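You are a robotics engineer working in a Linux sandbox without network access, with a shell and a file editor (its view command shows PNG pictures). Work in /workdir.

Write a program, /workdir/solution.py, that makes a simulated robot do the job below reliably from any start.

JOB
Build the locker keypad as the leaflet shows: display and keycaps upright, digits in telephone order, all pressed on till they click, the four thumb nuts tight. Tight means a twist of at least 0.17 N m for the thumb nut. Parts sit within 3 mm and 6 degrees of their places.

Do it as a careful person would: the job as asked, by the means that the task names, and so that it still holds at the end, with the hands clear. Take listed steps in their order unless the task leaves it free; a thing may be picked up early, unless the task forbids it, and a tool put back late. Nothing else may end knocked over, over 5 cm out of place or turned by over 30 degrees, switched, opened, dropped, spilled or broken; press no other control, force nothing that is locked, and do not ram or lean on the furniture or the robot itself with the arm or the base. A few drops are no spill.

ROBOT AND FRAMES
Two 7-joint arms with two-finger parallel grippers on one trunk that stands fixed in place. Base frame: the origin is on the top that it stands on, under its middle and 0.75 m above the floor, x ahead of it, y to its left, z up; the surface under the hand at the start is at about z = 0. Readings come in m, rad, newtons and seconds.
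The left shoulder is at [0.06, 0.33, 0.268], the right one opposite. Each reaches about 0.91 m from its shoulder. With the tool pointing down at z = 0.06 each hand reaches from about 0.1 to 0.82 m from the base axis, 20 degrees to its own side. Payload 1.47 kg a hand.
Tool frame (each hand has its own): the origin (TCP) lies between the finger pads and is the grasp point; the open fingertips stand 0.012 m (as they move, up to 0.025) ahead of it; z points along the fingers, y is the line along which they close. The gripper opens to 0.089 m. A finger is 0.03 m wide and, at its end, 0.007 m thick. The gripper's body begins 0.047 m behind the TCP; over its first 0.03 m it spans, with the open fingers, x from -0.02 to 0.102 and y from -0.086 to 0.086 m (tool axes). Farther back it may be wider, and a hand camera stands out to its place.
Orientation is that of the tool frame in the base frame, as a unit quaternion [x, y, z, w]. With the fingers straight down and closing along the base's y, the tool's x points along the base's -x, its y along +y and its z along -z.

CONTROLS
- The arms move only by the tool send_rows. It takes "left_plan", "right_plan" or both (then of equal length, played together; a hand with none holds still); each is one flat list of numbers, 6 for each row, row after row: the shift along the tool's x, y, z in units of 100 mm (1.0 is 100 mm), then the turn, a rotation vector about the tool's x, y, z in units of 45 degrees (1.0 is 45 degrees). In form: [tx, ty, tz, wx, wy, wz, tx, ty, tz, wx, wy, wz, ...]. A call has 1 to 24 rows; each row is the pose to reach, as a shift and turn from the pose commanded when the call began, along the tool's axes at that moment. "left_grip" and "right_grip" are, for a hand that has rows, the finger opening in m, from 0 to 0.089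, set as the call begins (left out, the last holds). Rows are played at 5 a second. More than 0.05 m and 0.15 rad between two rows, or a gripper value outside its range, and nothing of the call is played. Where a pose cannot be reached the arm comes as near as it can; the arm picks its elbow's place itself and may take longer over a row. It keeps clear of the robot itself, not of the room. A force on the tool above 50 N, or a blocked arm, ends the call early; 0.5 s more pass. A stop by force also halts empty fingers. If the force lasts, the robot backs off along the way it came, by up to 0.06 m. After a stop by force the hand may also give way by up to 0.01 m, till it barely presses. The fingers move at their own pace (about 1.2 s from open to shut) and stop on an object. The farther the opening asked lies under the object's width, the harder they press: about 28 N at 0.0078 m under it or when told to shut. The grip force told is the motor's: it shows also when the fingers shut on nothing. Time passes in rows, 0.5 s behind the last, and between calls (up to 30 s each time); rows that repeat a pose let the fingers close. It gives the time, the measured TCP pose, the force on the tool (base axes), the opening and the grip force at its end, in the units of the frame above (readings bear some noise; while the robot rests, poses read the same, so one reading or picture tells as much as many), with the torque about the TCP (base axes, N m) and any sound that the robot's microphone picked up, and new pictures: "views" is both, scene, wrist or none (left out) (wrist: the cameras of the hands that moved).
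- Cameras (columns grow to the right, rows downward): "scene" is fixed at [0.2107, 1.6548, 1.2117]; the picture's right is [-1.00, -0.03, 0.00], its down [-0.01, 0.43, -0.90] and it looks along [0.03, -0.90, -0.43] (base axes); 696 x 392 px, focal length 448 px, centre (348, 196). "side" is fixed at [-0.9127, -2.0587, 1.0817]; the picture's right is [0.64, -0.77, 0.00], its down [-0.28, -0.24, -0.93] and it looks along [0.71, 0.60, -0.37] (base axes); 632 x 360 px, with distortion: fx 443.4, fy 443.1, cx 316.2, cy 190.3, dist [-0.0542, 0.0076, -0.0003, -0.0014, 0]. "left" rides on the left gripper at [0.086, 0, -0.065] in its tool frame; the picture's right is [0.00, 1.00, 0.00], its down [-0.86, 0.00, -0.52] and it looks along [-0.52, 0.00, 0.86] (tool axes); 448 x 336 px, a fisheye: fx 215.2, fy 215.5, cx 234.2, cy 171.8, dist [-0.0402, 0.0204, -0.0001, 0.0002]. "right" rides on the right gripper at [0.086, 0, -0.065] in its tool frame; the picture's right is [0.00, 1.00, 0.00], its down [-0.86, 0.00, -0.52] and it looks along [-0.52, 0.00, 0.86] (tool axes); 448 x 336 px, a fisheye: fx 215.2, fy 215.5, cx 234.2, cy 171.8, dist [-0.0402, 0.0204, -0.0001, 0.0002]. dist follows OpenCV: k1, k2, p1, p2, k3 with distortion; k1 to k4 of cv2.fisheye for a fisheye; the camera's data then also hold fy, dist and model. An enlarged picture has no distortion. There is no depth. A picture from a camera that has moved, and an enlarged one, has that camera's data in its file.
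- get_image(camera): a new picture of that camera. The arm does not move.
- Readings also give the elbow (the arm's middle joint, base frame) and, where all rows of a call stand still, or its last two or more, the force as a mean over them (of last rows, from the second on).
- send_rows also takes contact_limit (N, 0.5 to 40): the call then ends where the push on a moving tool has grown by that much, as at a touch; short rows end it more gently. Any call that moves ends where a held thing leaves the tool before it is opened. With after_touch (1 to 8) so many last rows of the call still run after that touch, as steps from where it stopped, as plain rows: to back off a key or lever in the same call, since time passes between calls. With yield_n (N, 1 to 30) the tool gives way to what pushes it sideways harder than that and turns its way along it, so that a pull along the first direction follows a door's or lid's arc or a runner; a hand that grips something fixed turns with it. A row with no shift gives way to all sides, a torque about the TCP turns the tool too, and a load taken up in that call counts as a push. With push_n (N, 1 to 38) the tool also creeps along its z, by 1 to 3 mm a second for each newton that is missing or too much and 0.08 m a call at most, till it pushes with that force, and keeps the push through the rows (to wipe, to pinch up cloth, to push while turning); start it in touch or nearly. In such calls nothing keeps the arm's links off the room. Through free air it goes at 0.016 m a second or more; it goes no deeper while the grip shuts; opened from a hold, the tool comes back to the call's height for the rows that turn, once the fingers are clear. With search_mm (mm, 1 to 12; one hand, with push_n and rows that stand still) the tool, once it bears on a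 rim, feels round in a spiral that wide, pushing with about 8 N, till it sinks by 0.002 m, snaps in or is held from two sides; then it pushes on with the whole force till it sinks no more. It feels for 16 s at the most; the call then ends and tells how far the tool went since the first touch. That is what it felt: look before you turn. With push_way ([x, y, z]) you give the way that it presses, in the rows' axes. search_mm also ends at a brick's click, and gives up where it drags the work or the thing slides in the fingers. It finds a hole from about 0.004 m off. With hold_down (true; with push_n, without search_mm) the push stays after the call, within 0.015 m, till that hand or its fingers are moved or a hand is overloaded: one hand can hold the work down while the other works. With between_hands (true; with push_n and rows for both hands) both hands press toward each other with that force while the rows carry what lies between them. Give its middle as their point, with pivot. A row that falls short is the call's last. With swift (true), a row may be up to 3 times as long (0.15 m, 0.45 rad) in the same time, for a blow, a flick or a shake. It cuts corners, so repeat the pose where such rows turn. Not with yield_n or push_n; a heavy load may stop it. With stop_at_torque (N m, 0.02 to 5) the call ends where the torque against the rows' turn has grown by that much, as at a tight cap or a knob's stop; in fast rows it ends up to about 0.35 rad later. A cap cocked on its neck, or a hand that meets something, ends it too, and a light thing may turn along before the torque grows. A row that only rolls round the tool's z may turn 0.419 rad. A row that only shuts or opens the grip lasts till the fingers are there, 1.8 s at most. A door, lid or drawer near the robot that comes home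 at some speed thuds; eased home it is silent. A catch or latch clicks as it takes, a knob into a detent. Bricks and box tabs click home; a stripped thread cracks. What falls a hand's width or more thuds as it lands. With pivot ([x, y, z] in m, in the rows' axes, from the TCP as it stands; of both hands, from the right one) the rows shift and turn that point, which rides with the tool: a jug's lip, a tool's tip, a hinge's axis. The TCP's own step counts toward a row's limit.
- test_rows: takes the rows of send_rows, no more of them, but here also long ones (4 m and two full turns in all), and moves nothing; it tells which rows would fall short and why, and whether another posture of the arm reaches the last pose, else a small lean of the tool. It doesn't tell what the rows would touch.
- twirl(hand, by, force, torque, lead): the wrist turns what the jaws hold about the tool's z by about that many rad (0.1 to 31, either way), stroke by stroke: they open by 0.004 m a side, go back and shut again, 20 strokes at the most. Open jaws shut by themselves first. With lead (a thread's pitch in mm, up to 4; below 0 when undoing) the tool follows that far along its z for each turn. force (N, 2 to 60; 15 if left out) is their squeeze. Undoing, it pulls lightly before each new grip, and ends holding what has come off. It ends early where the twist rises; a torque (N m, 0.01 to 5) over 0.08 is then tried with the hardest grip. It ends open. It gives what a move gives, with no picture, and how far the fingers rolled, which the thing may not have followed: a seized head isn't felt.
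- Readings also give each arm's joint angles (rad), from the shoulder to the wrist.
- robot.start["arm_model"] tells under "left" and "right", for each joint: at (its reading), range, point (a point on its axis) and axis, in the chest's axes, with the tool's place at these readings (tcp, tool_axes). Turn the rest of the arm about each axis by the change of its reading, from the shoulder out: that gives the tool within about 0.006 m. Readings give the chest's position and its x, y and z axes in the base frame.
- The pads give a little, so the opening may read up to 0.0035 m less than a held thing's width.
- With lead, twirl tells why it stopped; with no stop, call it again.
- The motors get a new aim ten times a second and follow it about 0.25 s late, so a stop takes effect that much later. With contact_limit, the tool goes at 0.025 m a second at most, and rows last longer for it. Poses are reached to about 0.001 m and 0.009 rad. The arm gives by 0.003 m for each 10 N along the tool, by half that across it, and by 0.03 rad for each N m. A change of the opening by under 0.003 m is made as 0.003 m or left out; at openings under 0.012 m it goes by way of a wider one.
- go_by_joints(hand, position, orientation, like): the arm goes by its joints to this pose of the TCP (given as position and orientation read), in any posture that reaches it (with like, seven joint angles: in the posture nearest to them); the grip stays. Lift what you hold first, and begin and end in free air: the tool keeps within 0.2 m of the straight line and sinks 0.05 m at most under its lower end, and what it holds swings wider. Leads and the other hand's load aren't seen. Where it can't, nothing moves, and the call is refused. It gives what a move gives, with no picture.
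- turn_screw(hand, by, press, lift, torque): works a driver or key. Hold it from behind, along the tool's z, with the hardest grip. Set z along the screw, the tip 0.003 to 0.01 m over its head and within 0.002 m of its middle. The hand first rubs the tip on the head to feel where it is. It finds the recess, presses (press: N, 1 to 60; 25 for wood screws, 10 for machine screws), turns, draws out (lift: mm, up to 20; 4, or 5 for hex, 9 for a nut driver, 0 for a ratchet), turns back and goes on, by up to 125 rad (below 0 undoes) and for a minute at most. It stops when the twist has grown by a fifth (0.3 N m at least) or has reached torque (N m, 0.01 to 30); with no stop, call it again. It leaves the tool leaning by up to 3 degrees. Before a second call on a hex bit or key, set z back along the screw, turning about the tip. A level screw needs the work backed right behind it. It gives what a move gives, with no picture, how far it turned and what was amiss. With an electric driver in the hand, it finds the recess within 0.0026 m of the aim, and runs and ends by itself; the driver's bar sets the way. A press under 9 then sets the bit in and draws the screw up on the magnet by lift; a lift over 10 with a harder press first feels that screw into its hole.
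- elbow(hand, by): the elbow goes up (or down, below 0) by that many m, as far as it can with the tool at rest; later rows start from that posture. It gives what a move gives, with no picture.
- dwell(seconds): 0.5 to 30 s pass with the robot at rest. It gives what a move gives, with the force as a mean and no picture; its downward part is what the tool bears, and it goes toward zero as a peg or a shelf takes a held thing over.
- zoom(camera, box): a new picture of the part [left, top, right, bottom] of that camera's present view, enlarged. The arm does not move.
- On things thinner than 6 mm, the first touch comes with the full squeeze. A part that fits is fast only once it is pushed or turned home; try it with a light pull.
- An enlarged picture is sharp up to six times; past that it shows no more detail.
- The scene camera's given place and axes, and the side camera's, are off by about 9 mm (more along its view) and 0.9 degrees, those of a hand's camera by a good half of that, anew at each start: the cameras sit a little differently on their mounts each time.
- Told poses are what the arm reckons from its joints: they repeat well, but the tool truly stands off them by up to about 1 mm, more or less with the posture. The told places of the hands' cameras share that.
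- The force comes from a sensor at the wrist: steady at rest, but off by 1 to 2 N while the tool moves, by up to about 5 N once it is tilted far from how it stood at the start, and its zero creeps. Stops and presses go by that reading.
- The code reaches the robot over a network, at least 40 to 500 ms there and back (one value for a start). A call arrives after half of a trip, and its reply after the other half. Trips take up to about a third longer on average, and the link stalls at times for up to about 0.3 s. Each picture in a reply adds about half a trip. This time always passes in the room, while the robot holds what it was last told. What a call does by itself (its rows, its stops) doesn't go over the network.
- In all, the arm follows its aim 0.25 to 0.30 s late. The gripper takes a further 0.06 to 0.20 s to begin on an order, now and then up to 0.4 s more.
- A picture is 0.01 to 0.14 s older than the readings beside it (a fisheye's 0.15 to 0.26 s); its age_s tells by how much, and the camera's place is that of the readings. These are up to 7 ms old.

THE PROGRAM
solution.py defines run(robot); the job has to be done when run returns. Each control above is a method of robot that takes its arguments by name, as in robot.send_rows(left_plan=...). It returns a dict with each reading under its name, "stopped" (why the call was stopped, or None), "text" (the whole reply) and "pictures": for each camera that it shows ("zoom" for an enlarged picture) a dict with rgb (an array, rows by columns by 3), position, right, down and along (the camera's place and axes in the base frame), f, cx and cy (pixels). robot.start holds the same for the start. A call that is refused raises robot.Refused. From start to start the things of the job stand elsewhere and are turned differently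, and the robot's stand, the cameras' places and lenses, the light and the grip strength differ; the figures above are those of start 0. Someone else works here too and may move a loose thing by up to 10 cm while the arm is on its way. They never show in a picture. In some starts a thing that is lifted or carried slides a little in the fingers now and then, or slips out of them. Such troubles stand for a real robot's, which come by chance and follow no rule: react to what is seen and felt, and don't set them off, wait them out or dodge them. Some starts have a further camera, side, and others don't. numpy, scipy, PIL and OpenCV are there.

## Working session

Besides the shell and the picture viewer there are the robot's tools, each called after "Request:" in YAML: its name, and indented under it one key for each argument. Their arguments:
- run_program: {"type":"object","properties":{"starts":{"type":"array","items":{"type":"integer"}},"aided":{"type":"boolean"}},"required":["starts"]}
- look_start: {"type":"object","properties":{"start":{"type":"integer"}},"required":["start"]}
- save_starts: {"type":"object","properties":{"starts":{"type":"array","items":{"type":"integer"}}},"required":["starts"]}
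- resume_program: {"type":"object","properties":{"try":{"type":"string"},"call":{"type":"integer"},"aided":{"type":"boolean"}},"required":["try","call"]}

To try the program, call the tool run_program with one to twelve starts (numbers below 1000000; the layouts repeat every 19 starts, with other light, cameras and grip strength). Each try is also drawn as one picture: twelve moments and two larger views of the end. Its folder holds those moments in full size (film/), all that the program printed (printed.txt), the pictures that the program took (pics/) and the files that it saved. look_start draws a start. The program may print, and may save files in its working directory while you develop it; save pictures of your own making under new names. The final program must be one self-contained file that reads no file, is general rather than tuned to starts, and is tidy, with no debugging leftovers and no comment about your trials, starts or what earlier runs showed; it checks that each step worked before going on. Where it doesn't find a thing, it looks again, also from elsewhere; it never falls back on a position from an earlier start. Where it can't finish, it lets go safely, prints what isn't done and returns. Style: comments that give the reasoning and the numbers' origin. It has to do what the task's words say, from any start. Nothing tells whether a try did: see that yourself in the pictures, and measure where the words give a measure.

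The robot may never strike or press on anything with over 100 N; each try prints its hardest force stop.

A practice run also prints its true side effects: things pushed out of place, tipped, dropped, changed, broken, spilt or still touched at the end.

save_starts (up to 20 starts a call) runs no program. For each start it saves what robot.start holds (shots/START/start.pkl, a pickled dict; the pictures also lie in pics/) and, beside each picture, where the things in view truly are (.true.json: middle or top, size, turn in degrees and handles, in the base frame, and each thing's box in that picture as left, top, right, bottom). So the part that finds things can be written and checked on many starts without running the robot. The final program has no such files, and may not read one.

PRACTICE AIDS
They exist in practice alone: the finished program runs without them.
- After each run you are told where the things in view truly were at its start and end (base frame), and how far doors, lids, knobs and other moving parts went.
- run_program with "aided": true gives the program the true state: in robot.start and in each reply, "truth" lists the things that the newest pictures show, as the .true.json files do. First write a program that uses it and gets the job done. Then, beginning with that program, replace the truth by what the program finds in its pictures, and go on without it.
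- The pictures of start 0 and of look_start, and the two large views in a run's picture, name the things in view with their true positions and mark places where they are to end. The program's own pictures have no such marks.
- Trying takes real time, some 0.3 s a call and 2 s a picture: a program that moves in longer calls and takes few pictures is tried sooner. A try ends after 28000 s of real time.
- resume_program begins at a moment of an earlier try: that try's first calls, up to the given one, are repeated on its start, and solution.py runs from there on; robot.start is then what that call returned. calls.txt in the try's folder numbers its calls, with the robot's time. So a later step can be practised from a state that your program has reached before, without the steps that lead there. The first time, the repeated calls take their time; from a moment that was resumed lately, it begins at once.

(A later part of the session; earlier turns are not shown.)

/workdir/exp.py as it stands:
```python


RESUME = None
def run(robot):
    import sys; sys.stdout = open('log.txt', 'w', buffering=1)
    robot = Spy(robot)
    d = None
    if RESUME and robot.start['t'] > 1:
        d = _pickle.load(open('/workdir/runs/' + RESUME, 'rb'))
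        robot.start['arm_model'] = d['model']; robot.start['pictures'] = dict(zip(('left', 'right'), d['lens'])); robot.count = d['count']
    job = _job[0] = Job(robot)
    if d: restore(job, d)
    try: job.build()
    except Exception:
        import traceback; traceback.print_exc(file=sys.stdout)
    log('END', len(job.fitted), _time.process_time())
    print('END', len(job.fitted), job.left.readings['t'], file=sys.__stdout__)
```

```bash
cd /workdir; for s in 52 45 50 42; do echo == $s; cut -c1-200 runs/031_start$s/log.txt | grep -v -E 'find big|stroke|elbow' | tail -42; done
```

```text
== 52
[6 8 19] TROUBLE the right arm has no free way
[6 8 19] TROUBLE the right arm has no free way
[6 8 20] TROUBLE the right arm has no free way
[6 8 20] TROUBLE the right arm has no free way
[6 8 20] END 0 4.157921072
== 45
[7 9 22]    test: right hand would fall short: row 6, 7, 8 (row 6: the arm would meet the robot's body; short by 0.003 m and 1.065 rad; another posture of the arm reaches the las
[8 9 25]    test: right hand would fall short: row 6, 7, 8 (row 6: the arm would meet the robot's body; short by 0.003 m and 0.908 rad; another posture of the arm reaches the las
[9 9 27]    test: right hand would fall short: row 6, 7 (row 6: the arm would meet the robot's body; short by 0.003 m and 0.908 rad; another posture of the arm reaches the last p
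[9 9 27] TROUBLE the right arm has no free way
[10 9 30]    test: right hand would fall short: row 6, 7, 8 (row 6: the arm would meet the robot's body; short by 0.003 m and 1.065 rad; another posture of the arm reaches the las
[11 9 33]    test: right hand would fall short: row 6, 7, 8 (row 6: the arm would meet the robot's body; short by 0.003 m and 0.908 rad; another posture of the arm reaches the las
[12 9 36]    test: right hand would fall short: row 6, 7 (row 6: the arm would meet the robot's body; short by 0.003 m and 0.908 rad; another posture of the arm reaches the last p
[12 9 36] TROUBLE the right arm has no free way
[13 9 38]    test: right hand would fall short: row 6, 7, 8 (row 6: the arm would meet the robot's body; short by 0.003 m and 1.065 rad; another posture of the arm reaches the las
[14 9 41]    test: right hand would fall short: row 6, 7, 8 (row 6: the arm would meet the robot's body; short by 0.003 m and 0.908 rad; another posture of the arm reaches the las
[15 9 44]    test: right hand would fall short: row 6, 7 (row 6: the arm would meet the robot's body; short by 0.003 m and 0.908 rad; another posture of the arm reaches the last p
[15 9 44] TROUBLE the right arm has no free way
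[16 9 47]    test: right hand would fall short: row 6, 7, 8 (row 6: the arm would meet the robot's body; short by 0.003 m and 1.065 rad; another posture of the arm reaches the las
[17 9 50]    test: right hand would fall short: row 6, 7, 8 (row 6: the arm would meet the robot's body; short by 0.003 m and 0.908 rad; another posture of the arm reaches the las
[18 9 53]    test: right hand would fall short: row 6, 7 (row 6: the arm would meet the robot's body; short by 0.003 m and 0.908 rad; another posture of the arm reaches the last p
[18 9 53] TROUBLE the right arm has no free way
[18 9 53] END 0 2.977863696
== 50
[72 173 327] seated (0.15 0.64 14.16 | yaw 0.04 lean -0.03 0.11) 0.94
[72 173 327] CHECKPOINT 72 2 rss 233 cpu 38
[73 179 335] ===== display left (512.51 643.68 16.00 | yaw 26.34 lean 0.00 0.00)
[77 185 348] examine display (511.87 643.84 17.27 | yaw 26.13 lean -11.50 0.52) 0.91 2
[77 185 348]    read display 0.67 (511.87 643.84 17.27 | yaw -153.87 lean -11.50 0.52)
[77 185 349]    again display 0.68 1.0 (511.91 643.76 17.69 | yaw -153.88 lean -11.51 0.50)
[77 185 350] grip 0.9 (510.03 647.68 42.00 | yaw 115.63 lean 153.14 73.48) lean 10 hold (0.0 0.0 24.7 | p 0.0 r 0.0) 0.056
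[79 190 359] last look (511.98 643.77 17.67 | yaw -153.86 lean -11.41 0.43) 1.0 1.0
[82 197 370] gripped 0.0403 [-0.31  0.    0.25]
[84 200 379] hold (-0.3 0.0 25.0 | p 0.0 r 0.0) -> (-0.2 0.6 25.2 | p 0.2 r -3.3) 0.99
[87 209 403] hold (-0.2 0.6 25.2 | p 0.2 r -3.3) -> (-0.2 0.1 29.6 | p 0.0 r -0.9) 1.0
[89 209 409] keypad (361.61 180.41 11.96 | yaw -0.06 lean -0.00 0.00) 0.95
[89 209 409]    board (-0.06 0.03 -0.01 | yaw -0.03 lean -0.00 0.00) 0.96
[89 209 409] TROUBLE the display has slid in the fingers
Traceback (most recent call last):
  File "solution.py", line 1619, in build
    self.install(shape, attempt)
    ~~~~~~~~~~~~^^^^^^^^^^^^^^^^
  File "solution.py", line 1573, in install
    self.insert(arm)
    ~~~~~~~~~~~^^^^^
  File "solution.py", line 1509, in insert
    raise Trouble(f"the {part.shape.name} has slid in the fingers")
<run_path>.Trouble: the display has slid in the fingers

During handling of the above exception, another exception occurred:

Traceback (most recent call last):
  File "solution.py", line 1726, in run
    try: job.build()
         ~~~~~~~~~^^
  File "solution.py", line 1625, in build
    self.recover()
    ~~~~~~~~~~~~^^
  File "solution.py", line 1604, in recover
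    self.set_down(arm)
    ~~~~~~~~~~~~~^^^^^
  File "solution.py", line 1425, in set_down
    log('set down', ps(tool), 'lean', round(np.degrees(np.arccos(-tool.R[2, 2]))), 'part', ps(tool @ arm.hold), 'drop', drop * 1000)
                                      ~~~~~^^^^^^^^^^^^^^^^^^^^^^^^^^^^^^^^^^^^^^
ValueError: cannot convert float NaN to integer
[90 214 414] END 2 41.792962811
== 42
[278 551 1237] stud (-137, 66) [ -6.58 313.42]
[278 551 1237] grip 0.2 (390.46 546.60 41.86 | yaw -20.24 lean -173.71 -1.17) lean 6 hold (0.0 0.0 20.6 | p 0.0 r 0.0) 0.04
[280 555 1244] last look (390.49 548.81 21.14 | yaw 0.57 lean 6.59 -0.33) 0.95 0.82
[283 560 1252] gripped 0.0244 [-0.5  -0.    0.57]
[285 562 1258] hold (-0.5 0.0 21.2 | p 0.0 r 0.0) -> (-1.6 -0.5 23.0 | p 3.5 r -0.2) 0.85
[289 568 1277] hold (-1.6 -0.5 23.0 | p 3.5 r -0.2) -> (0.1 0.4 21.3 | p -1.1 r -0.5) 0.83
[291 568 1281] keypad (360.03 183.26 11.95 | yaw -1.32 lean -0.00 -0.00) 0.95
[293 572 1288] TROUBLE the left arm fell short of its aim
Traceback (most recent call last):
  File "solution.py", line 1619, in build
    self.install(shape, attempt)
    ~~~~~~~~~~~~^^^^^^^^^^^^^^^^
  File "solution.py", line 1573, in install
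    self.insert(arm)
    ~~~~~~~~~~~^^^^^
  File "solution.py", line 1518, in insert
    arm.settle(tool.shifted((entry + 4) * MM * Z))
    ~~~~~~~~~~^^^^^^^^^^^^^^^^^^^^^^^^^^^^^^^^^^^^
  File "solution.py", line 774, in settle
    self.move(goal)
    ~~~~~~~~~^^^^^^
  File "solution.py", line 760, in move
    raise Trouble(f"the {self.name} arm fell short of its aim")
<run_path>.Trouble: the left arm fell short of its aim

During handling of the above exception, another exception occurred:

Traceback (most recent call last):
  File "solution.py", line 1726, in run
    try: job.build()
         ~~~~~~~~~^^
  File "solution.py", line 1625, in build
    self.recover()
    ~~~~~~~~~~~~^^
  File "solution.py", line 1604, in recover
    self.set_down(arm)
    ~~~~~~~~~~~~~^^^^^
  File "solution.py", line 1425, in set_down
    log('set down', ps(tool), 'lean', round(np.degrees(np.arccos(-tool.R[2, 2]))), 'part', ps(tool @ arm.hold), 'drop', drop * 1000)
                                      ~~~~~^^^^^^^^^^^^^^^^^^^^^^^^^^^^^^^^^^^^^^
ValueError: cannot convert float NaN to integer
[295 573 1293] END 5 103.42625505
```

```bash
cd /workdir; wc -l src/*.py exp.py; cat mk.sh; cat src/a_base.py src/b_parts.py
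```

```text
  147 src/a_base.py
  177 src/b_parts.py
  190 src/c_vision.py
  104 src/c_wprints.py
  179 src/d_arm.py
  159 src/d_map.py
  253 src/e_bench.py
  228 src/f_handling.py
  196 src/g_job.py
   16 src/x_data.py
   64 src/x_dbg.py
   17 exp.py
 1730 total
#!/bin/bash
cd /workdir; cat src/[a-w]_*.py src/x_*.py ${1:-exp.py} > solution.py; python3 -c "import ast;ast.parse(open('solution.py').read())"
import collections
import functools
import itertools

import cv2
import numpy as np
from scipy import ndimage
from scipy.optimize import least_squares
from scipy.spatial.transform import Rotation

MM = 1e-3
DEG = np.pi / 180
X, Y, Z = np.eye(3)


class Trouble(Exception):
    """A step has failed in a way that calls for a new look and a new attempt."""


class NoWay(Trouble):
    """An arm has no free way to its aim, and has not moved."""


# ---------------------------------------------------------------- geometry

def unit(v):
    return v / np.maximum(np.linalg.norm(v, axis=-1, keepdims=True), 1e-12)


def turn(rotvec):
    return Rotation.from_rotvec(np.asarray(rotvec, float)).as_matrix()


def rotvec(matrix):
    return Rotation.from_matrix(matrix).as_rotvec()


def wrap(angle):
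    return (angle + np.pi) % (2 * np.pi) - np.pi


def swing(a, b):
    """The shortest turn that takes the unit vector a to b, as a rotation vector."""
    axis = np.cross(a, b)
    return unit(axis) * np.arctan2(np.linalg.norm(axis), a @ b)


class Pose:
    """A place p and an orientation R; a @ b chains two poses."""

    def __init__(self, p=(0, 0, 0), R=np.eye(3)):
        self.p, self.R = np.array(p, float), np.array(R, float)

    def __matmul__(self, other):
        return Pose(self.apply(other.p), self.R @ other.R)

    def apply(self, points):
        return np.asarray(points, float) @ self.R.T + self.p

    def inverse(self):
        return Pose(-self.R.T @ self.p, self.R.T)

    def shifted(self, by):
        return Pose(self.p + by, self.R)

    @property
    def yaw(self):
        return np.arctan2(self.R[1, 0] - self.R[0, 1], self.R[0, 0] + self.R[1, 1])

    @property
    def tilt(self):
        return np.arccos(np.clip(self.R[2, 2], -1, 1))


def flat(x, y, z, yaw=0.0):
    return Pose((x, y, z), turn(yaw * Z))


def gap(a, b):
    """Distance and angle between two poses."""
    return np.linalg.norm(a.p - b.p), np.linalg.norm(rotvec(a.R.T @ b.R))


FINGERS_DOWN = np.diag([-1.0, 1.0, -1.0])


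def down(yaw, lean=0.0):
    """Tool orientation with the fingers down. At yaw 0 the camera is on the -x side;
    a positive lean turns about the closing line and lowers the camera."""
    return turn(yaw * Z) @ turn(-lean * Y) @ FINGERS_DOWN


def lean_and_yaw(R):
    """Splits a tool orientation into a turn off the vertical and a yaw as in down()."""
    lean = swing(-Z, R[:, 2])
    return lean, Pose(R=turn(-lean) @ R @ FINGERS_DOWN).yaw


class Box:
    """A solid block, given by two opposite corners in the frame of a pose."""

    def __init__(self, low, high, pose=Pose()):
        self.low, self.high, self.pose = np.minimum(low, high), np.maximum(low, high), pose

    def moved(self, pose):
        return Box(self.low, self.high, pose @ self.pose)

    def corners(self):
        return self.pose.apply(list(itertools.product(*zip(self.low, self.high))))

    def bounds(self):
        return self.corners.min(0), self.corners.max(0)

    def distance(self, points):
        """How far the points are from the block; negative inside."""
        q = (points - self.pose.p) @ self.pose.R
        d = np.maximum(self.low - q, q - self.high)
        return np.linalg.norm(np.maximum(d, 0), axis=-1) + np.minimum(d.max(-1), 0)

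    def hides(self, points, eye, shrink):
        """Which points the block covers as seen from the eye (slab test)."""
        q = (points - self.pose.p) @ self.pose.R
        d = (eye - points) @ self.pose.R
        d = np.where(abs(d) < 1e-9, 1e-9, d)
        a, b = (self.low + shrink - q) / d, (self.high - shrink - q) / d
        enter, leave = np.minimum(a, b).max(-1), np.maximum(a, b).min(-1)
        return (leave > np.maximum(enter, 0)) & (enter < 1)

    def skin(self, step):
        """Points on the block's surface, no more than step apart."""
        axes = [np.linspace(a, b, int(np.ceil((b - a) / step)) + 1) for a, b in zip(self.low, self.high)]
        q = np.stack(np.meshgrid(*axes), -1).reshape(-1, 3)
        return self.pose.apply(q[(np.isclose(q, self.low) | np.isclose(q, self.high)).any(1)])


def block(x, y, z):
    """A Box from three ranges in mm."""
    low, high = np.array([x, y, z], float).T * MM
    return Box(low, high)


def disc(radius, z):
    """Four blocks that together are nearly round (mm)."""
    return [block(radius * np.array([-0.92, 0.92]), radius * np.array([-0.39, 0.39]), z).moved(flat(0, 0, 0, k * np.pi / 4))
            for k in range(4)]


# ---------------------------------------------------------------- the parts
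# Sizes are in mm, as measured on the parts with the hand cameras. Each part's x points to
# the top of the keypad, its y to the left and its z out of its face.

def line(a, b, count, margin=0.15):
    """Points along an edge, each with the edge's direction."""
    a, b = np.array(a, float) * MM, np.array(b, float) * MM
    along = np.linspace(margin, 1 - margin, count)[:, None]
    return np.c_[a + along * (b - a), np.tile(unit(b - a), (count, 1))]


def outline(corners, z, step, margin=0.15):
    ends = zip(corners, corners[1:] + corners[:1])
    return np.vstack([line((*a, z), (*b, z), max(2, round(np.hypot(*np.subtract(a, b)) / step)), margin)
                      for a, b in ends])


def rectangle(x, y, z, half_x, half_y, step, margin=0.15):
    return outline([(x + half_x, y - half_y), (x + half_x, y + half_y),
                    (x - half_x, y + half_y), (x - half_x, y - half_y)], z, step, margin)


def circle(x, y, z, radius, count):
    a = np.arange(count) * 2 * np.pi / count
    return np.c_[np.c_[x + radius * np.cos(a), y + radius * np.sin(a), np.full(count, z)] * MM,
                 -np.sin(a), np.cos(a), np.zeros(count)]


class Shape:
    """What the camera should see of a part: sharp edges, thin bright lines, and the blocks
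    that hide them and that the hand has to keep clear of."""

    def __init__(self, name, edges, solids, lines=()):
        self.name, self.solids = name, solids
        self.points = np.vstack([*edges, *lines])
        self.thin = np.arange(len(self.points)) >= sum(map(len, edges))

    def placed(self, pose):
        return [solid.moved(pose) for solid in self.solids]

    def depth(self, R):
        """How far the part reaches down below its origin when turned like this."""
        return -min((solid.corners @ R[2]).min() for solid in self.solids)

    def seen_from(self, eye):
        """Edge points and directions in the part's frame, and which are thin lines."""
        shown = ~hidden(self.points[:, :3], eye, self.solids)
        return self.points[shown], self.thin[shown]

    def edges_from(self, eyes):
        """Edge points, their directions and their weights for each of many eyes."""
        edges = self.seen_from(eyes[0])[0].astype(np.float32)
        return edges[:, :3], edges[:, 3:], 1.0


class SmallShape(Shape):
    """A convex part, whose edges each lie between two faces. An edge is an outline where one
    face is turned to the eye and the other away; between two seen faces it is only a crease.
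    Each row of edges: point, direction, the faces' normals, rounding, weight as a crease."""

    def __init__(self, name, edges, solids):
        self.name, self.solids, self.table = name, solids, np.vstack(edges)
        self.points, self.first, self.second, self.rounding, self.crease = np.split(self.table, [6, 9, 12, 13], 1)

    def facing(self, eyes):
        a, b = (eyes @ normal.T - (self.points[:, :3] * normal).sum(1) for normal in (self.first, self.second))
        return a, b, (a * b < 0) + (np.minimum(a, b) > 0) * self.crease[:, 0]

    def seen_from(self, eye):
        a, b, weights = self.facing(eye)
        # On a rounded edge the outline runs where the line of sight grazes it.
        normal = unit(np.where((a * b < 0)[:, None], abs(b)[:, None] * self.first + abs(a)[:, None] * self.second,
                               self.first + self.second))
        edges = np.c_[self.points[:, :3] + self.rounding * (normal - self.first - self.second), self.points[:, 3:]]
        return edges[weights > 0.5], np.zeros((weights > 0.5).sum(), bool)

    def edges_from(self, eyes):
        points = self.points[:, :3] - 0.35 * self.rounding * (self.first + self.second)
        weights = self.facing(eyes)[2]
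        used = np.argsort(-weights)[:, :(weights > 0).sum(1).max()]
        return np.float32(points)[used], np.float32(self.points)[used, 3:], np.float32(np.take_along_axis(weights, used, 1))


def between(edges, first, second, rounding=0.0, crease=1.0):
    return np.hstack([edges, *(np.broadcast_to(v, (len(edges), 3)) for v in (first, second)),
                      np.tile([rounding * MM, crease], (len(edges), 1))])


def rounded_box(half, rounding, step, crease):
    edges = []
    for k, a, b in itertools.product(range(3), (1, -1), (1, -1)):
        along, first, second = np.roll(np.eye(3), -k, 0) * [[1], [a], [b]]
        middle = (first + second) * half
        edges.append(between(line(middle - along * half, middle + along * half, round(2 * half[k] / step)),
                             first, second, rounding, crease))
    return edges


def rim(z, radius, count, face, slope=0.0):
    """A round edge between a flat face and a wall that leans toward it by a slope."""
    edges = circle(0, 0, z, radius, count)
    return between(edges, face, unit(unit(edges[:, :3] * [1, 1, 0]) + slope * face))


def hidden(points, eye, solids, shrink=0.4 * MM):
    covered = np.zeros(points.shape[:-1], bool)
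    for solid in solids:
        covered |= solid.hides(points, eye, shrink)
    return covered


KEY_ORDER = "123456789C0K"  # K is the green OK key
KEY_PLACES = [(40 - 44 * row, 44 - 44 * column) for row in range(4) for column in range(3)]
STUD_PLACES = [(137, 66), (137, -66), (-137, 66), (-137, -66)]

# The housing's origin is the middle of its underside.
HOUSING = Shape(
    "housing",
    [rectangle(0, 0, 26, 149.7, 84.7, 8, 0.03), rectangle(0, 0, 26, 124, 72, 8, 0.03),
     outline([(22.5, -7.1), (22.5, 7.1), (45, 7.1), (45, 20.3), (67.8, 0), (45, -20.3), (45, -7.1)], 6.3, 2.5),
     *[rectangle(x, 0, 11.7, 4.8, 59.6, 12) for x in (-90, 0, 90)]],
    [block((-150, 150), (72 * s, 85 * s), (0, 26)) for s in (1, -1)]
    + [block((124 * s, 150 * s), (-85, 85), (0, 26)) for s in (1, -1)]
    + [block((-150, 150), (-85, 85), (0, 6)), block((150, 166), (-9, 9), (4, 22))]
    + [block((x - 3, x + 3), (y - 3, y + 3), (26, 41)) for x, y in STUD_PLACES])

# The board's origin is the middle of its upper face.
BOARD = Shape(
    "circuit board",
    [rectangle(0, 0, 0, 120, 68, 7, 0.03), rectangle(102, 0, 7, 3.9, 20, 5),
     *[rectangle(x, y, 23.7, 2.9, 2.9, 3, 0.33) for x, y in KEY_PLACES],
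     *[rectangle(x, y, 10, 7.75, 7.75, 7, 0.3) for x, y in KEY_PLACES]],
    [block((-120, 120), (-68, 68), (-2, 0)), block((98, 106), (-20, 20), (0, 7))]
    + [block((x - 8, x + 8), (y - 8, y + 8), (0, 10)) for x, y in KEY_PLACES]
    + [block((x - 3, x + 3), (y - 3, y + 3), (10, 24)) for x, y in KEY_PLACES],
    [rectangle(94.1, 0, 0, 21.1, 45.9, 8), *[rectangle(x, y, 0, 10.4, 10.4, 7, 0.25) for x, y in KEY_PLACES]])

# The plate's origin is the middle of its upper face; a flange stands on each long side.
PLATE = Shape(
    "front plate",
    [rectangle(0, 0, 0, 149.8, 84.7, 8, 0.03), rectangle(94, 0, 0, 22.7, 47.6, 6),
     *[rectangle(x, y, 0, 9.1, 9.1, 6, 0.25) for x, y in KEY_PLACES],
     *[circle(x, y, 0, 3.3, 8) for x, y in STUD_PLACES]],
    [block((-150, 150), (-85, 85), (-2.5, 0))] + [block((-85, 85), (82.5 * s, 85 * s), (0, 27.5)) for s in (1, -1)])

# The origins of cap and display are their middles. A cap has a square socket underneath.
CAP = SmallShape("keycap", rounded_box(np.array([14, 14, 8]), 1.5, 3.5, 0.4), [block((-14, 14), (-14, 14), (-8, 8))])
DISPLAY = SmallShape(
    "display", [*rounded_box(np.array([20, 45, 9]), 1.0, 7, 0.1), between(rectangle(0, 0, 9, 14.7, 39.85, 5, 0.1), Z, Z)],
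    [block((-20, 20), (-45, 45), (-9, 9))])

# A nut's origin is the middle of its knurled disc, which stands on a boss.
NUT = SmallShape(
    "thumb nut",
    [rim(5, 12.1, 24, Z), rim(-5, 12.1, 24, -Z), rim(-10, 6.5, 12, -Z, 1.2),
     between(circle(0, 0, 5, 2.5, 10), Z, Z), between(circle(0, 0, -10, 2.5, 10), -Z, -Z),
     *[between(line(turn(a * Z) @ (12.3, 0, -5), turn(a * Z) @ (12.3, 0, 5), 3, 0.25),
               turn((a - 0.2) * Z) @ X, turn((a + 0.2) * Z) @ X, crease=0) for a in np.arange(16) * np.pi / 8]],
    disc(12.4, (-5, 5)) + [block((-5, 5), (-5, 5), (-10, 0))])

# The mat's origin is the middle of its near upper edge.
MAT = Shape(
    "mat",
    [line((0, -450, z), (0, 450, z), 60, 0.02) for z in (0, -12)]
    + [line((0, y, z), (400, y, z), 25, 0.03) for y in (-450, 450) for z in (0, -12)],
    [block((0, 535), (-450, 450), (-12, 0))])

# What is fixed, in the mat's frame: the table, the battens under the plate, the leaflet (leaning
# back by 31 degrees), the parcel locker, the window sill and the wall.
FLOORS = [*MAT.solids, block((-250, 545), (-605, 605), (-50, -12))]
BATTENS = [block((43, 56), (157, 311), (0, 8)), block((281, 294), (157, 311), (0, 8))]
ROOM = [block((0, 150), (-213, 213), (0, 330)).moved(Pose((0.329, 0, 0), turn(31.2 * DEG * Y))),
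        block((85, 600), (-1500, -635), (-700, 1000)), block((450, 600), (-400, 800), (330, 450)),
        block((545, 700), (-1500, 1500), (-700, 1500))]
MAT_TOP = 0.012
```

```bash
cd /workdir; cat src/d_arm.py src/e_bench.py
```

```text
# ---------------------------------------------------------------- the arms

CAMERA = Pose((0.086, 0, -0.065), turn(-np.arctan2(0.5165, 0.8563) * Y) @ turn(90 * DEG * Z))
FULLY_OPEN = 0.089


def tip_length(opening):
    """How far the fingertips stand ahead of the TCP; the linkage draws them back as it opens."""
    return np.interp(opening, [0, 0.028, 0.04, 0.06, 0.089], [0.0248, 0.0246, 0.0237, 0.0206, 0.012])


def gripper(opening, camera=True):
    """The hand as blocks in the tool frame: per side the pad, its backing and two steps of
    the linkage; then the body, and the camera with its bracket and counterweight."""
    h, t = opening / 2 / MM, tip_length(opening) / MM
    solids = [block((-24, 34), (-54, 54), (-150, -46))]
    for s in (1, -1):
        solids += [block((-15, 15), (s * h, s * (h + 7)), (t - 52, t)),
                   block((-9, 9), (s * h, s * (h + 14)), (t - 40, t - 9)),
                   block((-14, 14), (s * h, s * (h + 28)), (t - 56, t - 36)),
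                   block((-14, 14), (s * h, s * min(h + 52, 86)), (-80, t - 56))]
    if camera:
        solids += [block((72, 110), (-16, 16), (-102, -57)), block((-56, 75), (-19, 19), (-132, -77)),
                   block((-42, 42), (-52, 52), (-260, -150))]
    return solids


def aimed(target, distance, R, ahead, aside):
    """The tool's pose that has the target this far from the camera, at these angles off the tool's z."""
    return Pose(target - R @ (CAMERA.p + distance * unit(np.array([-np.tan(ahead), np.tan(aside), 1]))), R)


class Arm:
    """One arm with its camera. All moves are given in the base frame and sent relative to
    the measured pose, so that repeating a move corrects what is left of its error."""

    def __init__(self, robot, name, readings):
        self.robot, self.name, self.readings = robot, name, readings
        self.side = 1 if name == "left" else -1
        chest = Pose(readings["chest position"], np.array(readings["chest axes"]).T)
        self.shoulder = chest.apply(robot.start["arm_model"][name]["point"][0])
        self.lens = robot.start["pictures"][name]
        self.mount, self.snaps = Pose(), 0
        self.held, self.hold = None, Pose()  # the part in the fingers and its pose in the tool frame

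    def read(self, what):
        return self.readings[f"{self.name}_{what}"]

    @property
    def pose(self):
        return Pose(self.read("position"), Rotation.from_quat(self.read("orientation")).as_matrix())

    @property
    def opening(self):
        return self.read("opening")

    def call(self, control, **arguments):
        reply = getattr(self.robot, control)(**arguments)
        self.readings.update(reply)
        self.snaps += "snap" in str(reply.get("heard"))
        return reply

    def rows(self, poses):
        back = self.pose.inverse()
        steps = [back @ pose for pose in poses]
        return [float(v) for step in steps for v in np.r_[step.p / 0.1, rotvec(step.R) / (45 * DEG)]]

    def play(self, poses, grip=None, **options):
        if grip is not None:
            options[f"{self.name}_grip"] = float(grip)
        return self.call("send_rows", **{f"{self.name}_plan": self.rows(poses)}, **options)

    def twist(self, pose):
        """The last joint's angle at this pose with the elbow upright, give or take full turns."""
        offset = pose.p - self.shoulder
        return wrap(self.side * (lean_and_yaw(pose.R)[1] - np.arctan2(offset[1], offset[0])) - np.pi)

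    def ease(self, pose):
        """How well the arm reaches a pose, by the wrist's distance from the column (the wrist is
        247 mm behind the TCP): 1 for sure, 0 perhaps, -1 not at all."""
        out = np.linalg.norm((pose.apply(-0.247 * Z) - self.shoulder)[:2])
        if not 0.165 < out < 0.72:
            return -1
        return int(0.24 < out < 0.62 and pose.R[2, 2] < -0.9 and pose.p[2] < 0.3)

    def effort(self, pose):
        """About how many seconds it takes to get to a pose; dear near the last joint's limit."""
        twist = self.twist(pose)
        spin = abs(twist - self.read("joint angles")[6])
        return max(np.linalg.norm(pose.p - self.pose.p) / 0.2, spin / 0.65) + 30 * max(abs(twist) - 2.6, 0)

    def reaches(self, poses):
        """Whether the arm can follow these poses; the robot is asked where that is in doubt."""
        ease = min(map(self.ease, poses))
        if ease:
            return ease > 0
        some = [poses[round(k)] for k in np.linspace(0, len(poses) - 1, min(len(poses), 8))]
        return "short" not in self.robot.test_rows(**{f"{self.name}_plan": self.rows(some)})["text"]

    def route(self, goals, stride=0.04, stride_angle=0.13):
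        """Rows through the goals: straight lines for the hand (or what it holds) that bend round the
        arm's own column, with the yaw turning the way that keeps the last joint inside its +-175 degrees."""
        here, poses = self.pose, []
        joint = self.read("joint angles")[6]
        twist = joint + wrap(self.twist(here) - joint)
        pivot = self.hold.p * [1, 1, 0]
        for goal in goals:
            # The elbow can swing to lend the joint some 0.3 rad, which spares a full turn.
            new_twist = twist + wrap(self.twist(goal) - twist)
            if abs(new_twist) > np.pi + 0.3:
                new_twist = wrap(new_twist)
            (lean, yaw), (new_lean, new_yaw) = lean_and_yaw(here.R), lean_and_yaw(goal.R)
            a, b = (here.p - self.shoulder)[:2], (goal.p - self.shoulder)[:2]
            rough = self.side * (new_twist - twist) + np.arctan2(b[1], b[0]) - np.arctan2(a[1], a[0])
            spin = rough + wrap(new_yaw - yaw - rough)
            s = np.linspace(0, 1, 50)
            path = np.linspace(here.apply(pivot), goal.apply(pivot), 50)
            offsets = (path - self.shoulder)[:, :2]
            least = np.interp(s, [0, 0.3, 0.7, 1], np.minimum(0.26, np.linalg.norm(offsets[[0, 0, -1, -1]], axis=1)))
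            path[:, :2] += unit(offsets) * np.maximum(least - np.linalg.norm(offsets, axis=1), 0)[:, None]
            angle = np.hypot(spin, np.linalg.norm(new_lean - lean)) + 0.5 * abs(spin) * np.linalg.norm(new_lean - lean)
            length = 49 * np.linalg.norm(np.diff(path, axis=0), axis=1).max() + angle * np.linalg.norm(pivot)
            count = max(1, int(np.ceil(max(length / stride, angle / stride_angle))))
            for f in np.arange(1, count + 1) / count:
                R = turn(lean + f * (new_lean - lean)) @ down(yaw + f * spin)
                poses.append(Pose([np.interp(f, s, axis) for axis in path.T] - R @ pivot, R))
            here, twist = goal, new_twist
        return poses

    def move(self, *goals, grip=None, stride=0.04):
        """Goes through the goals in free air. The last pose is held for two more rows, as the
        arm lags by 0.3 s and a picture shows what was up to 0.26 s ago."""
        poses = self.route(goals, stride)
        poses += poses[-1:] * 2
        for first in range(0, len(poses), 24):
            reply = self.play(poses[first:first + 24], grip)
            if reply["stopped"]:
                raise Trouble(f"the {self.name} arm was {reply['stopped']}")
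            if gap(self.pose, poses[first:first + 24][-1])[0] > 0.012:
                raise Trouble(f"the {self.name} arm fell short of its aim")

    def feel(self, goal, limit, stride):
        """Goes to the goal, unless it meets something with this force (N) first."""
        poses = self.route([goal], stride)
        for first in range(0, len(poses), 24):
            reply = self.play(poses[first:first + 24], contact_limit=limit)
            if reply["stopped"]:
                break
        return reply

    def settle(self, goal):
        """Goes to the goal as exactly as can be. The motors' aim lies on a grid of 1 mm and half
        a degree, so only corrections by whole steps of it have a sure effect."""
        self.move(goal)
        for _ in range(3):
            here = self.pose
            shift = np.round((goal.p - here.p) / MM * 0.9) * MM
            twist = np.round(rotvec(goal.R @ here.R.T) / (0.5 * DEG) * 0.75) * 0.5 * DEG
            if not shift[:2].any() and not twist.any():
                break
            self.play([Pose(here.p + shift, turn(twist) @ here.R)])

    def grip(self, opening):
        return self.play([self.pose], grip=opening)

    def look(self, target, half):
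        """An enlarged picture that spans half (m) to each side of the target."""
        camera = self.pose @ CAMERA @ self.mount
        q = camera.inverse().apply(target)
        off_axis = np.arctan2(np.hypot(*q[:2]), q[2])
        bend = 1 + sum(k * off_axis ** (2 * i + 2) for i, k in enumerate(self.lens["dist"]))
        middle = [self.lens["cx"], self.lens["cy"]] + self.lens["f"] * off_axis * bend * unit(q[:2])
        size = np.array(self.lens["rgb"].shape[1::-1])
        reach = np.clip(self.lens["f"] * np.arctan2(half, np.linalg.norm(q)), 24, size[1] / 2)
        middle = np.clip(middle, reach, size - reach)
        reply = self.robot.zoom(camera=self.name, box=[round(v) for v in np.r_[middle - reach, middle + reach]])
        return View(reply["pictures"]["zoom"], self)


# ---------------------------------------------------------------- moving among the things

@functools.cache
def hand_points(opening_mm):
    """Points on the hand, each with the room it needs: the fingers' shape is known to
    1 mm, the rest only roughly."""
    solids = gripper(opening_mm * MM)
    skins = [(solid.skin(5 * MM), 0) if solid.high[2] > 0 else (solid.skin(16 * MM), 4 * MM) for solid in solids]
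    return np.vstack([np.c_[skin, np.full(len(skin), room)] for skin, room in skins])


def clearance(poses, points, solids):
    """The least room, up to 30 mm, that points (tool frame, as in hand_points) keep from the solids."""
    places = np.vstack([pose.apply(points[:, :3]) for pose in poses])
    room = np.tile(points[:, 3], len(poses))
    low, high = places.min(0) - 0.03, places.max(0) + 0.03
    least = 0.03
    for solid in solids:
        if (solid.bounds[1] > low).all() and (solid.bounds[0] < high).all():
            near = places[:, 2] < solid.bounds[1][2] + 0.03
            least = (solid.distance(places[near]) - room[near]).min(initial=least)
    return least


class Part:
    """A part of the keypad. One that was only seen from afar is rough: its place may be 5 mm off."""

    def __init__(self, shape, pose, rough=False):
        self.shape, self.pose, self.rough = shape, pose, rough
        self.label, self.seat = None, None

    def solids(self):
        if not self.rough:
            return self.shape.placed(self.pose)
        half = self.shape.solids[0].high[:2] + 5 * MM if self.shape is DISPLAY else (0.018, 0.018)
        return [Box((*half, 0), (-half[0], -half[1], 0.032), flat(*self.pose.p[:2], 0, self.pose.yaw))]

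    @property
    def outline(self):
        return printed(self.shape, self.label) if self.label in INK else self.shape


class Bench:
    """What is known of the table, and the ways of the hands among the things on it."""

    # The big parts' outlines, and the heights of their origins as they are laid out.
    BIG = {PLATE: ((0.3, 0.17), 0.0225), BOARD: ((0.24, 0.136), 0.014), HOUSING: ((0.3, 0.17), MAT_TOP)}

    def __init__(self, robot):
        readings = dict(robot.start)
        self.left, self.right = self.arms = [Arm(robot, name, readings) for name in ("left", "right")]
        self.mat, self.stale, self.calibrated = None, True, False
        self.shifts = itertools.cycle((0, 0.04, -0.04))  # each new survey looks from elsewhere
        self.loose, self.fitted = [], []  # the first of the fitted is the housing itself
        # The arms' columns, and the camera pole with its foot.
        self.own = [solid.moved(Pose(arm.shoulder * [1, 1, 0])) for arm in self.arms for solid in disc(72, (0, 330))]
        self.own += [block((-50, 50), (-50, 50), (0, 60)), block((-100, 30), (-35, 35), (0, 900))]

    def solids(self, without=None, floors=True):
        fixed = [solid.moved(self.mat) for solid in ROOM + BATTENS + FLOORS * floors] + self.own
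        return fixed + [solid for part in self.loose + self.fitted if part is not without for solid in part.solids()]

    def load(self, arm, opening=None):
        """Points on the hand and on what it holds."""
        points = [hand_points(round((opening or arm.opening) / MM))]
        if arm.held:
            skin = np.vstack([solid.skin(8 * MM) for solid in arm.held.shape.placed(arm.hold)])
            points.append(np.c_[skin, np.zeros(len(skin))])
        return np.vstack(points)

    def way(self, arm, goal, then=()):
        """Goals that lead to this one through free air: straight, or over higher and higher corners."""
        here, points, solids = arm.pose, self.load(arm), self.solids()
        need = min(0.012, clearance([here, goal], points, solids)) - 1.5 * MM
        asked = 0
        for lift in (None, 0, 0.04, 0.09, 0.15):
            height = max(here.p[2], goal.p[2]) + (lift or 0)
            start, end = (Pose((*pose.p[:2], height), pose.R) for pose in (here, goal))
            inward = [Pose((np.clip(pose.p[0], 0.3, 0.42), *pose.p[1:]), pose.R) for pose in (start, end)]
            for corners in [[]] if lift is None else [[start, end], [start, *inward, end]]:
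                goals = [*corners, goal]
                if clearance(arm.route(goals, 0.015), points, solids) > need:
                    if arm.reaches(arm.route([*goals, *then])):
                        return goals
                    asked += 1
                    if asked == 3:
                        return None

    def go(self, arm, goals, grip=None):
        if not goals:
            raise NoWay(f"the {arm.name} arm has no free way")
        arm.move(*goals, grip=grip, stride=0.03 if arm.held else 0.04)
        # The elbow drifts sideways; off the upright plane through the wrist, it goes back up.
        ahead = unit((arm.pose.apply(-0.247 * Z) - arm.shoulder) * [1, 1, 0])
        if abs(np.cross(ahead, arm.read("elbow") - arm.shoulder)[2]) > 0.12:
            arm.call("elbow", hand=arm.name, by=0.15)

    def travel(self, arm, goal, grip=None):
        self.go(arm, self.way(arm, goal), grip)

    def park(self, arm):
        """Over its own end of the mat, out of the other arm's way and out of its pictures."""
        goal = Pose(self.mat.apply((0.14, arm.side * 0.46, 0.27)), down(arm.side * 90 * DEG))
        if gap(arm.pose, goal)[0] > 0.03:
            self.travel(arm, goal, grip=0.04)

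    def use(self, arm):
        self.park(self.left if arm is self.right else self.right)
        return arm

    def view(self, arm, target, half, distance=0.19, earlier=()):
        """A picture of the target from a new side, 30 degrees or more from the earlier views."""
        options, yaw = [], lean_and_yaw(arm.pose.R)[1]
        for spin, lean, (ahead, aside), far in itertools.product(
                range(0, 360, 30), (0, -15, 20, 40), ((10, -21), (10, 21), (28, 0), (-6, 0)), (1, 1.3)):
            pose = aimed(target, distance * far, down(yaw + spin * DEG, lean * DEG), ahead * DEG, aside * DEG)
            toward = unit(pose.apply(CAMERA.p) - target)
            if toward[2] > 0.75 and all(toward @ unit(view.camera.p - target) < 0.866 for view in earlier) and arm.ease(pose) >= 0:
                options.append((arm.effort(pose) + abs(lean) / 15 + 4 * far - 2 * arm.ease(pose) - 3 * toward[2], pose))
        points, solids = self.load(arm), self.solids()
        tall = [solid for solid in solids if solid.distance(target) > 5 * MM]
        free = (pose for _, pose in sorted(options, key=lambda option: option[0])
                if clearance([pose], points, solids) > 0.012 and not hidden(target, pose.apply(CAMERA.p), tall))
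        self.go(arm, next(filter(None, (self.way(arm, pose) for pose in itertools.islice(free, 8))), None))
        return arm.look(target, half)

    # ------------------------------------------------------------ finding the things

    def overlook(self, arm, y, half=0.16):
        """Two pictures from 0.45 m above that span the table's depth at this y."""
        pose = aimed(np.array([0.37, y, 0.01]), 0.45, down(arm.side * 90 * DEG, -12 * DEG), 12 * DEG, 0)
        arm.move(Pose((*arm.pose.p[:2], max(arm.pose.p[2], 0.25)), arm.pose.R), pose, grip=0.04)
        return [arm.look(np.array([x, y - 0.04 * (arm is self.right), 0.01]), half) for x in (0.25, 0.49)]

    def survey(self):
        """Looks over the whole table and finds all parts anew."""
        shift = next(self.shifts)
        if self.mat is None:
            views = self.overlook(self.left, 0.58 + shift) + self.overlook(self.left, 0.34 + shift)
            self.mat = find_mat(views)
        views = {}
        for arm, stations in ((self.left, (0.44, 0.15)), (self.right, (-0.39, -0.1))):
            self.use(arm)
            views[arm] = [view for y in stations for view in self.overlook(arm, self.mat.p[1] + y + shift)]
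        if not self.calibrated:
            self.calibrate(self.right, BOARD, views[self.right])
            self.calibrate(self.left, PLATE, views[self.left])
            self.calibrated = True
        views = views[self.left] + views[self.right]
        self.mat = fit(MAT, self.mat, views, (4, 2, 1.5), ON_A_SURFACE)[0]
        self.loose = []
        chart = self.chart(views, [])
        if self.fitted:
            self.shift_keypad(find_big(self.keypad(), *self.BIG[HOUSING], views, chart))
        else:
            self.fitted = [Part(HOUSING, find_big(HOUSING, *self.BIG[HOUSING], views, chart))]
        note(views, self.keypad(), self.fitted[0].pose, 'survey')
        for shape in (BOARD, PLATE):
            if not self.has(shape):
                self.loose.append(Part(shape, find_big(shape, *self.BIG[shape], views, chart)))
        for place, shapes in self.chart(views, self.loose + self.fitted).blobs():
            near = [view for view in views if view.inside(view.project(place), 15)]
            if near and all(solid.distance(place) > 3 * MM for part in self.loose for solid in part.solids()):
                pose, share, shape = max(((*find_small(shape, place, near), shape) for shape in shapes), key=lambda f: f[1])
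                if share > (0.5 if shape is DISPLAY else 0.3):
                    self.loose.append(Part(shape, flat(*(pose.p if shape is DISPLAY else place)[:2], 0.016, pose.yaw), True))
        self.stale = False

    def chart(self, views, parts):
        """A map that leaves out the fixed things and these parts. The battens lie under the plate."""
        hiding = [solid.moved(self.mat) for solid in (ROOM + BATTENS if parts else ROOM)] + self.own
        return Map(views, self.mat, hiding + [solid for part in parts for solid in part.solids()])

    def calibrate(self, arm, shape, views):
        size, height = self.BIG[shape]
        pose = find_big(shape, size, height, views, self.chart(views, []))
        self.use(arm)
        round_about = []
        for yaw, slant in ((30, 30), (90, 0), (150, 15), (215, 25), (270, 30)):
            goals = self.way(arm, aimed(pose.p, 0.28, down(arm.side * yaw * DEG, (slant - 12) * DEG), 12 * DEG, 0))
            if goals:
                self.go(arm, goals)
                round_about.append(arm.look(pose.p, 0.56 * size[0]))
        calibrate(arm, shape, pose, height, round_about, views)

    def has(self, shape):
        return next((part for part in self.fitted if part.shape is shape), None)

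    def keypad(self):
        """The housing with all that is fitted to it as one shape; the small parts only hide edges."""
        edges, lines, solids = [], [], []
        for part in self.fitted:
            pose = self.fitted[0].pose.inverse() @ part.pose
            solids += part.shape.placed(pose)
            if part.shape in self.BIG:
                points = np.c_[pose.apply(part.shape.points[:, :3]), part.shape.points[:, 3:] @ pose.R.T]
                edges.append(points[~part.shape.thin])
                lines.append(points[part.shape.thin])
        return Shape("keypad", edges, solids, lines)

    def shift_keypad(self, pose):
        shift = pose @ self.fitted[0].pose.inverse()
        for part in self.fitted:
            part.pose = shift @ part.pose

    def find_keypad(self, views, blockers=()):
        """Finds the keypad where it was last seen, give or take the few mm that a push drags it."""
        last = self.fitted[0].pose
        pose, share = locate(self.keypad(), flat(*last.p[:2], MAT_TOP, last.yaw), views,
                             ON_A_SURFACE * [1, 1, 0.4, 0.25, 0.25, 0.4], blockers=blockers)
        log('keypad', ps(pose), round(share, 2)); note(views, self.keypad(), pose, 'keypad')
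        if share < 0.5:
            raise Trouble("the keypad is not where it was")
        self.shift_keypad(pose)

    def examine(self, arm, part):
        """Looks at a part from two sides or more, to know just how it lies and what it is."""
        if part.shape in self.BIG:
            views = [self.view(arm, part.pose.p, 0.17, 0.26)]
            pose, share = locate(part.shape, part.pose, views, ON_A_SURFACE)
            log('big', ps(pose), round(share, 2)); note(views, part.shape, pose, 'big')
            if share < 0.65:
                raise Trouble(f"the {part.shape.name} is not where it was")
            part.pose = pose
            return views
        place, label = part.pose.p, None
        views = [self.view(arm, place, 0.075)]
        for count in (2, 3, 4):
            try:
                views.append(self.view(arm, place, 0.075, earlier=views))
            except NoWay:
                if count == 2:
                    raise
                break
            pose, share = find_small(part.shape, place, views)
            log('examine', part.shape.name, ps(pose), round(share, 2), len(views))
            if share > 0.45 and part.shape is not NUT:
                pose, label = recognise(part.shape, pose, views)
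            if share > 0.45 and (label or part.shape is NUT) or share <= 0.45 and count == 3:
                break
        if share <= 0.45:
            note(views, part.shape, pose, 'missed')
            raise Trouble(f"the {part.shape.name} is not where it was")
        part.pose, part.label, part.rough = pose, label, False
        note(views, part.outline, pose, 'examine')
        for other in self.loose:
            if other.rough and all(view.inside(view.project(other.pose.p), 50) for view in views[:2]):
                pose, share = find_small(other.shape, other.pose.p, views)
                if share > 0.5:
                    other.pose, other.rough = pose, False
        return views
```

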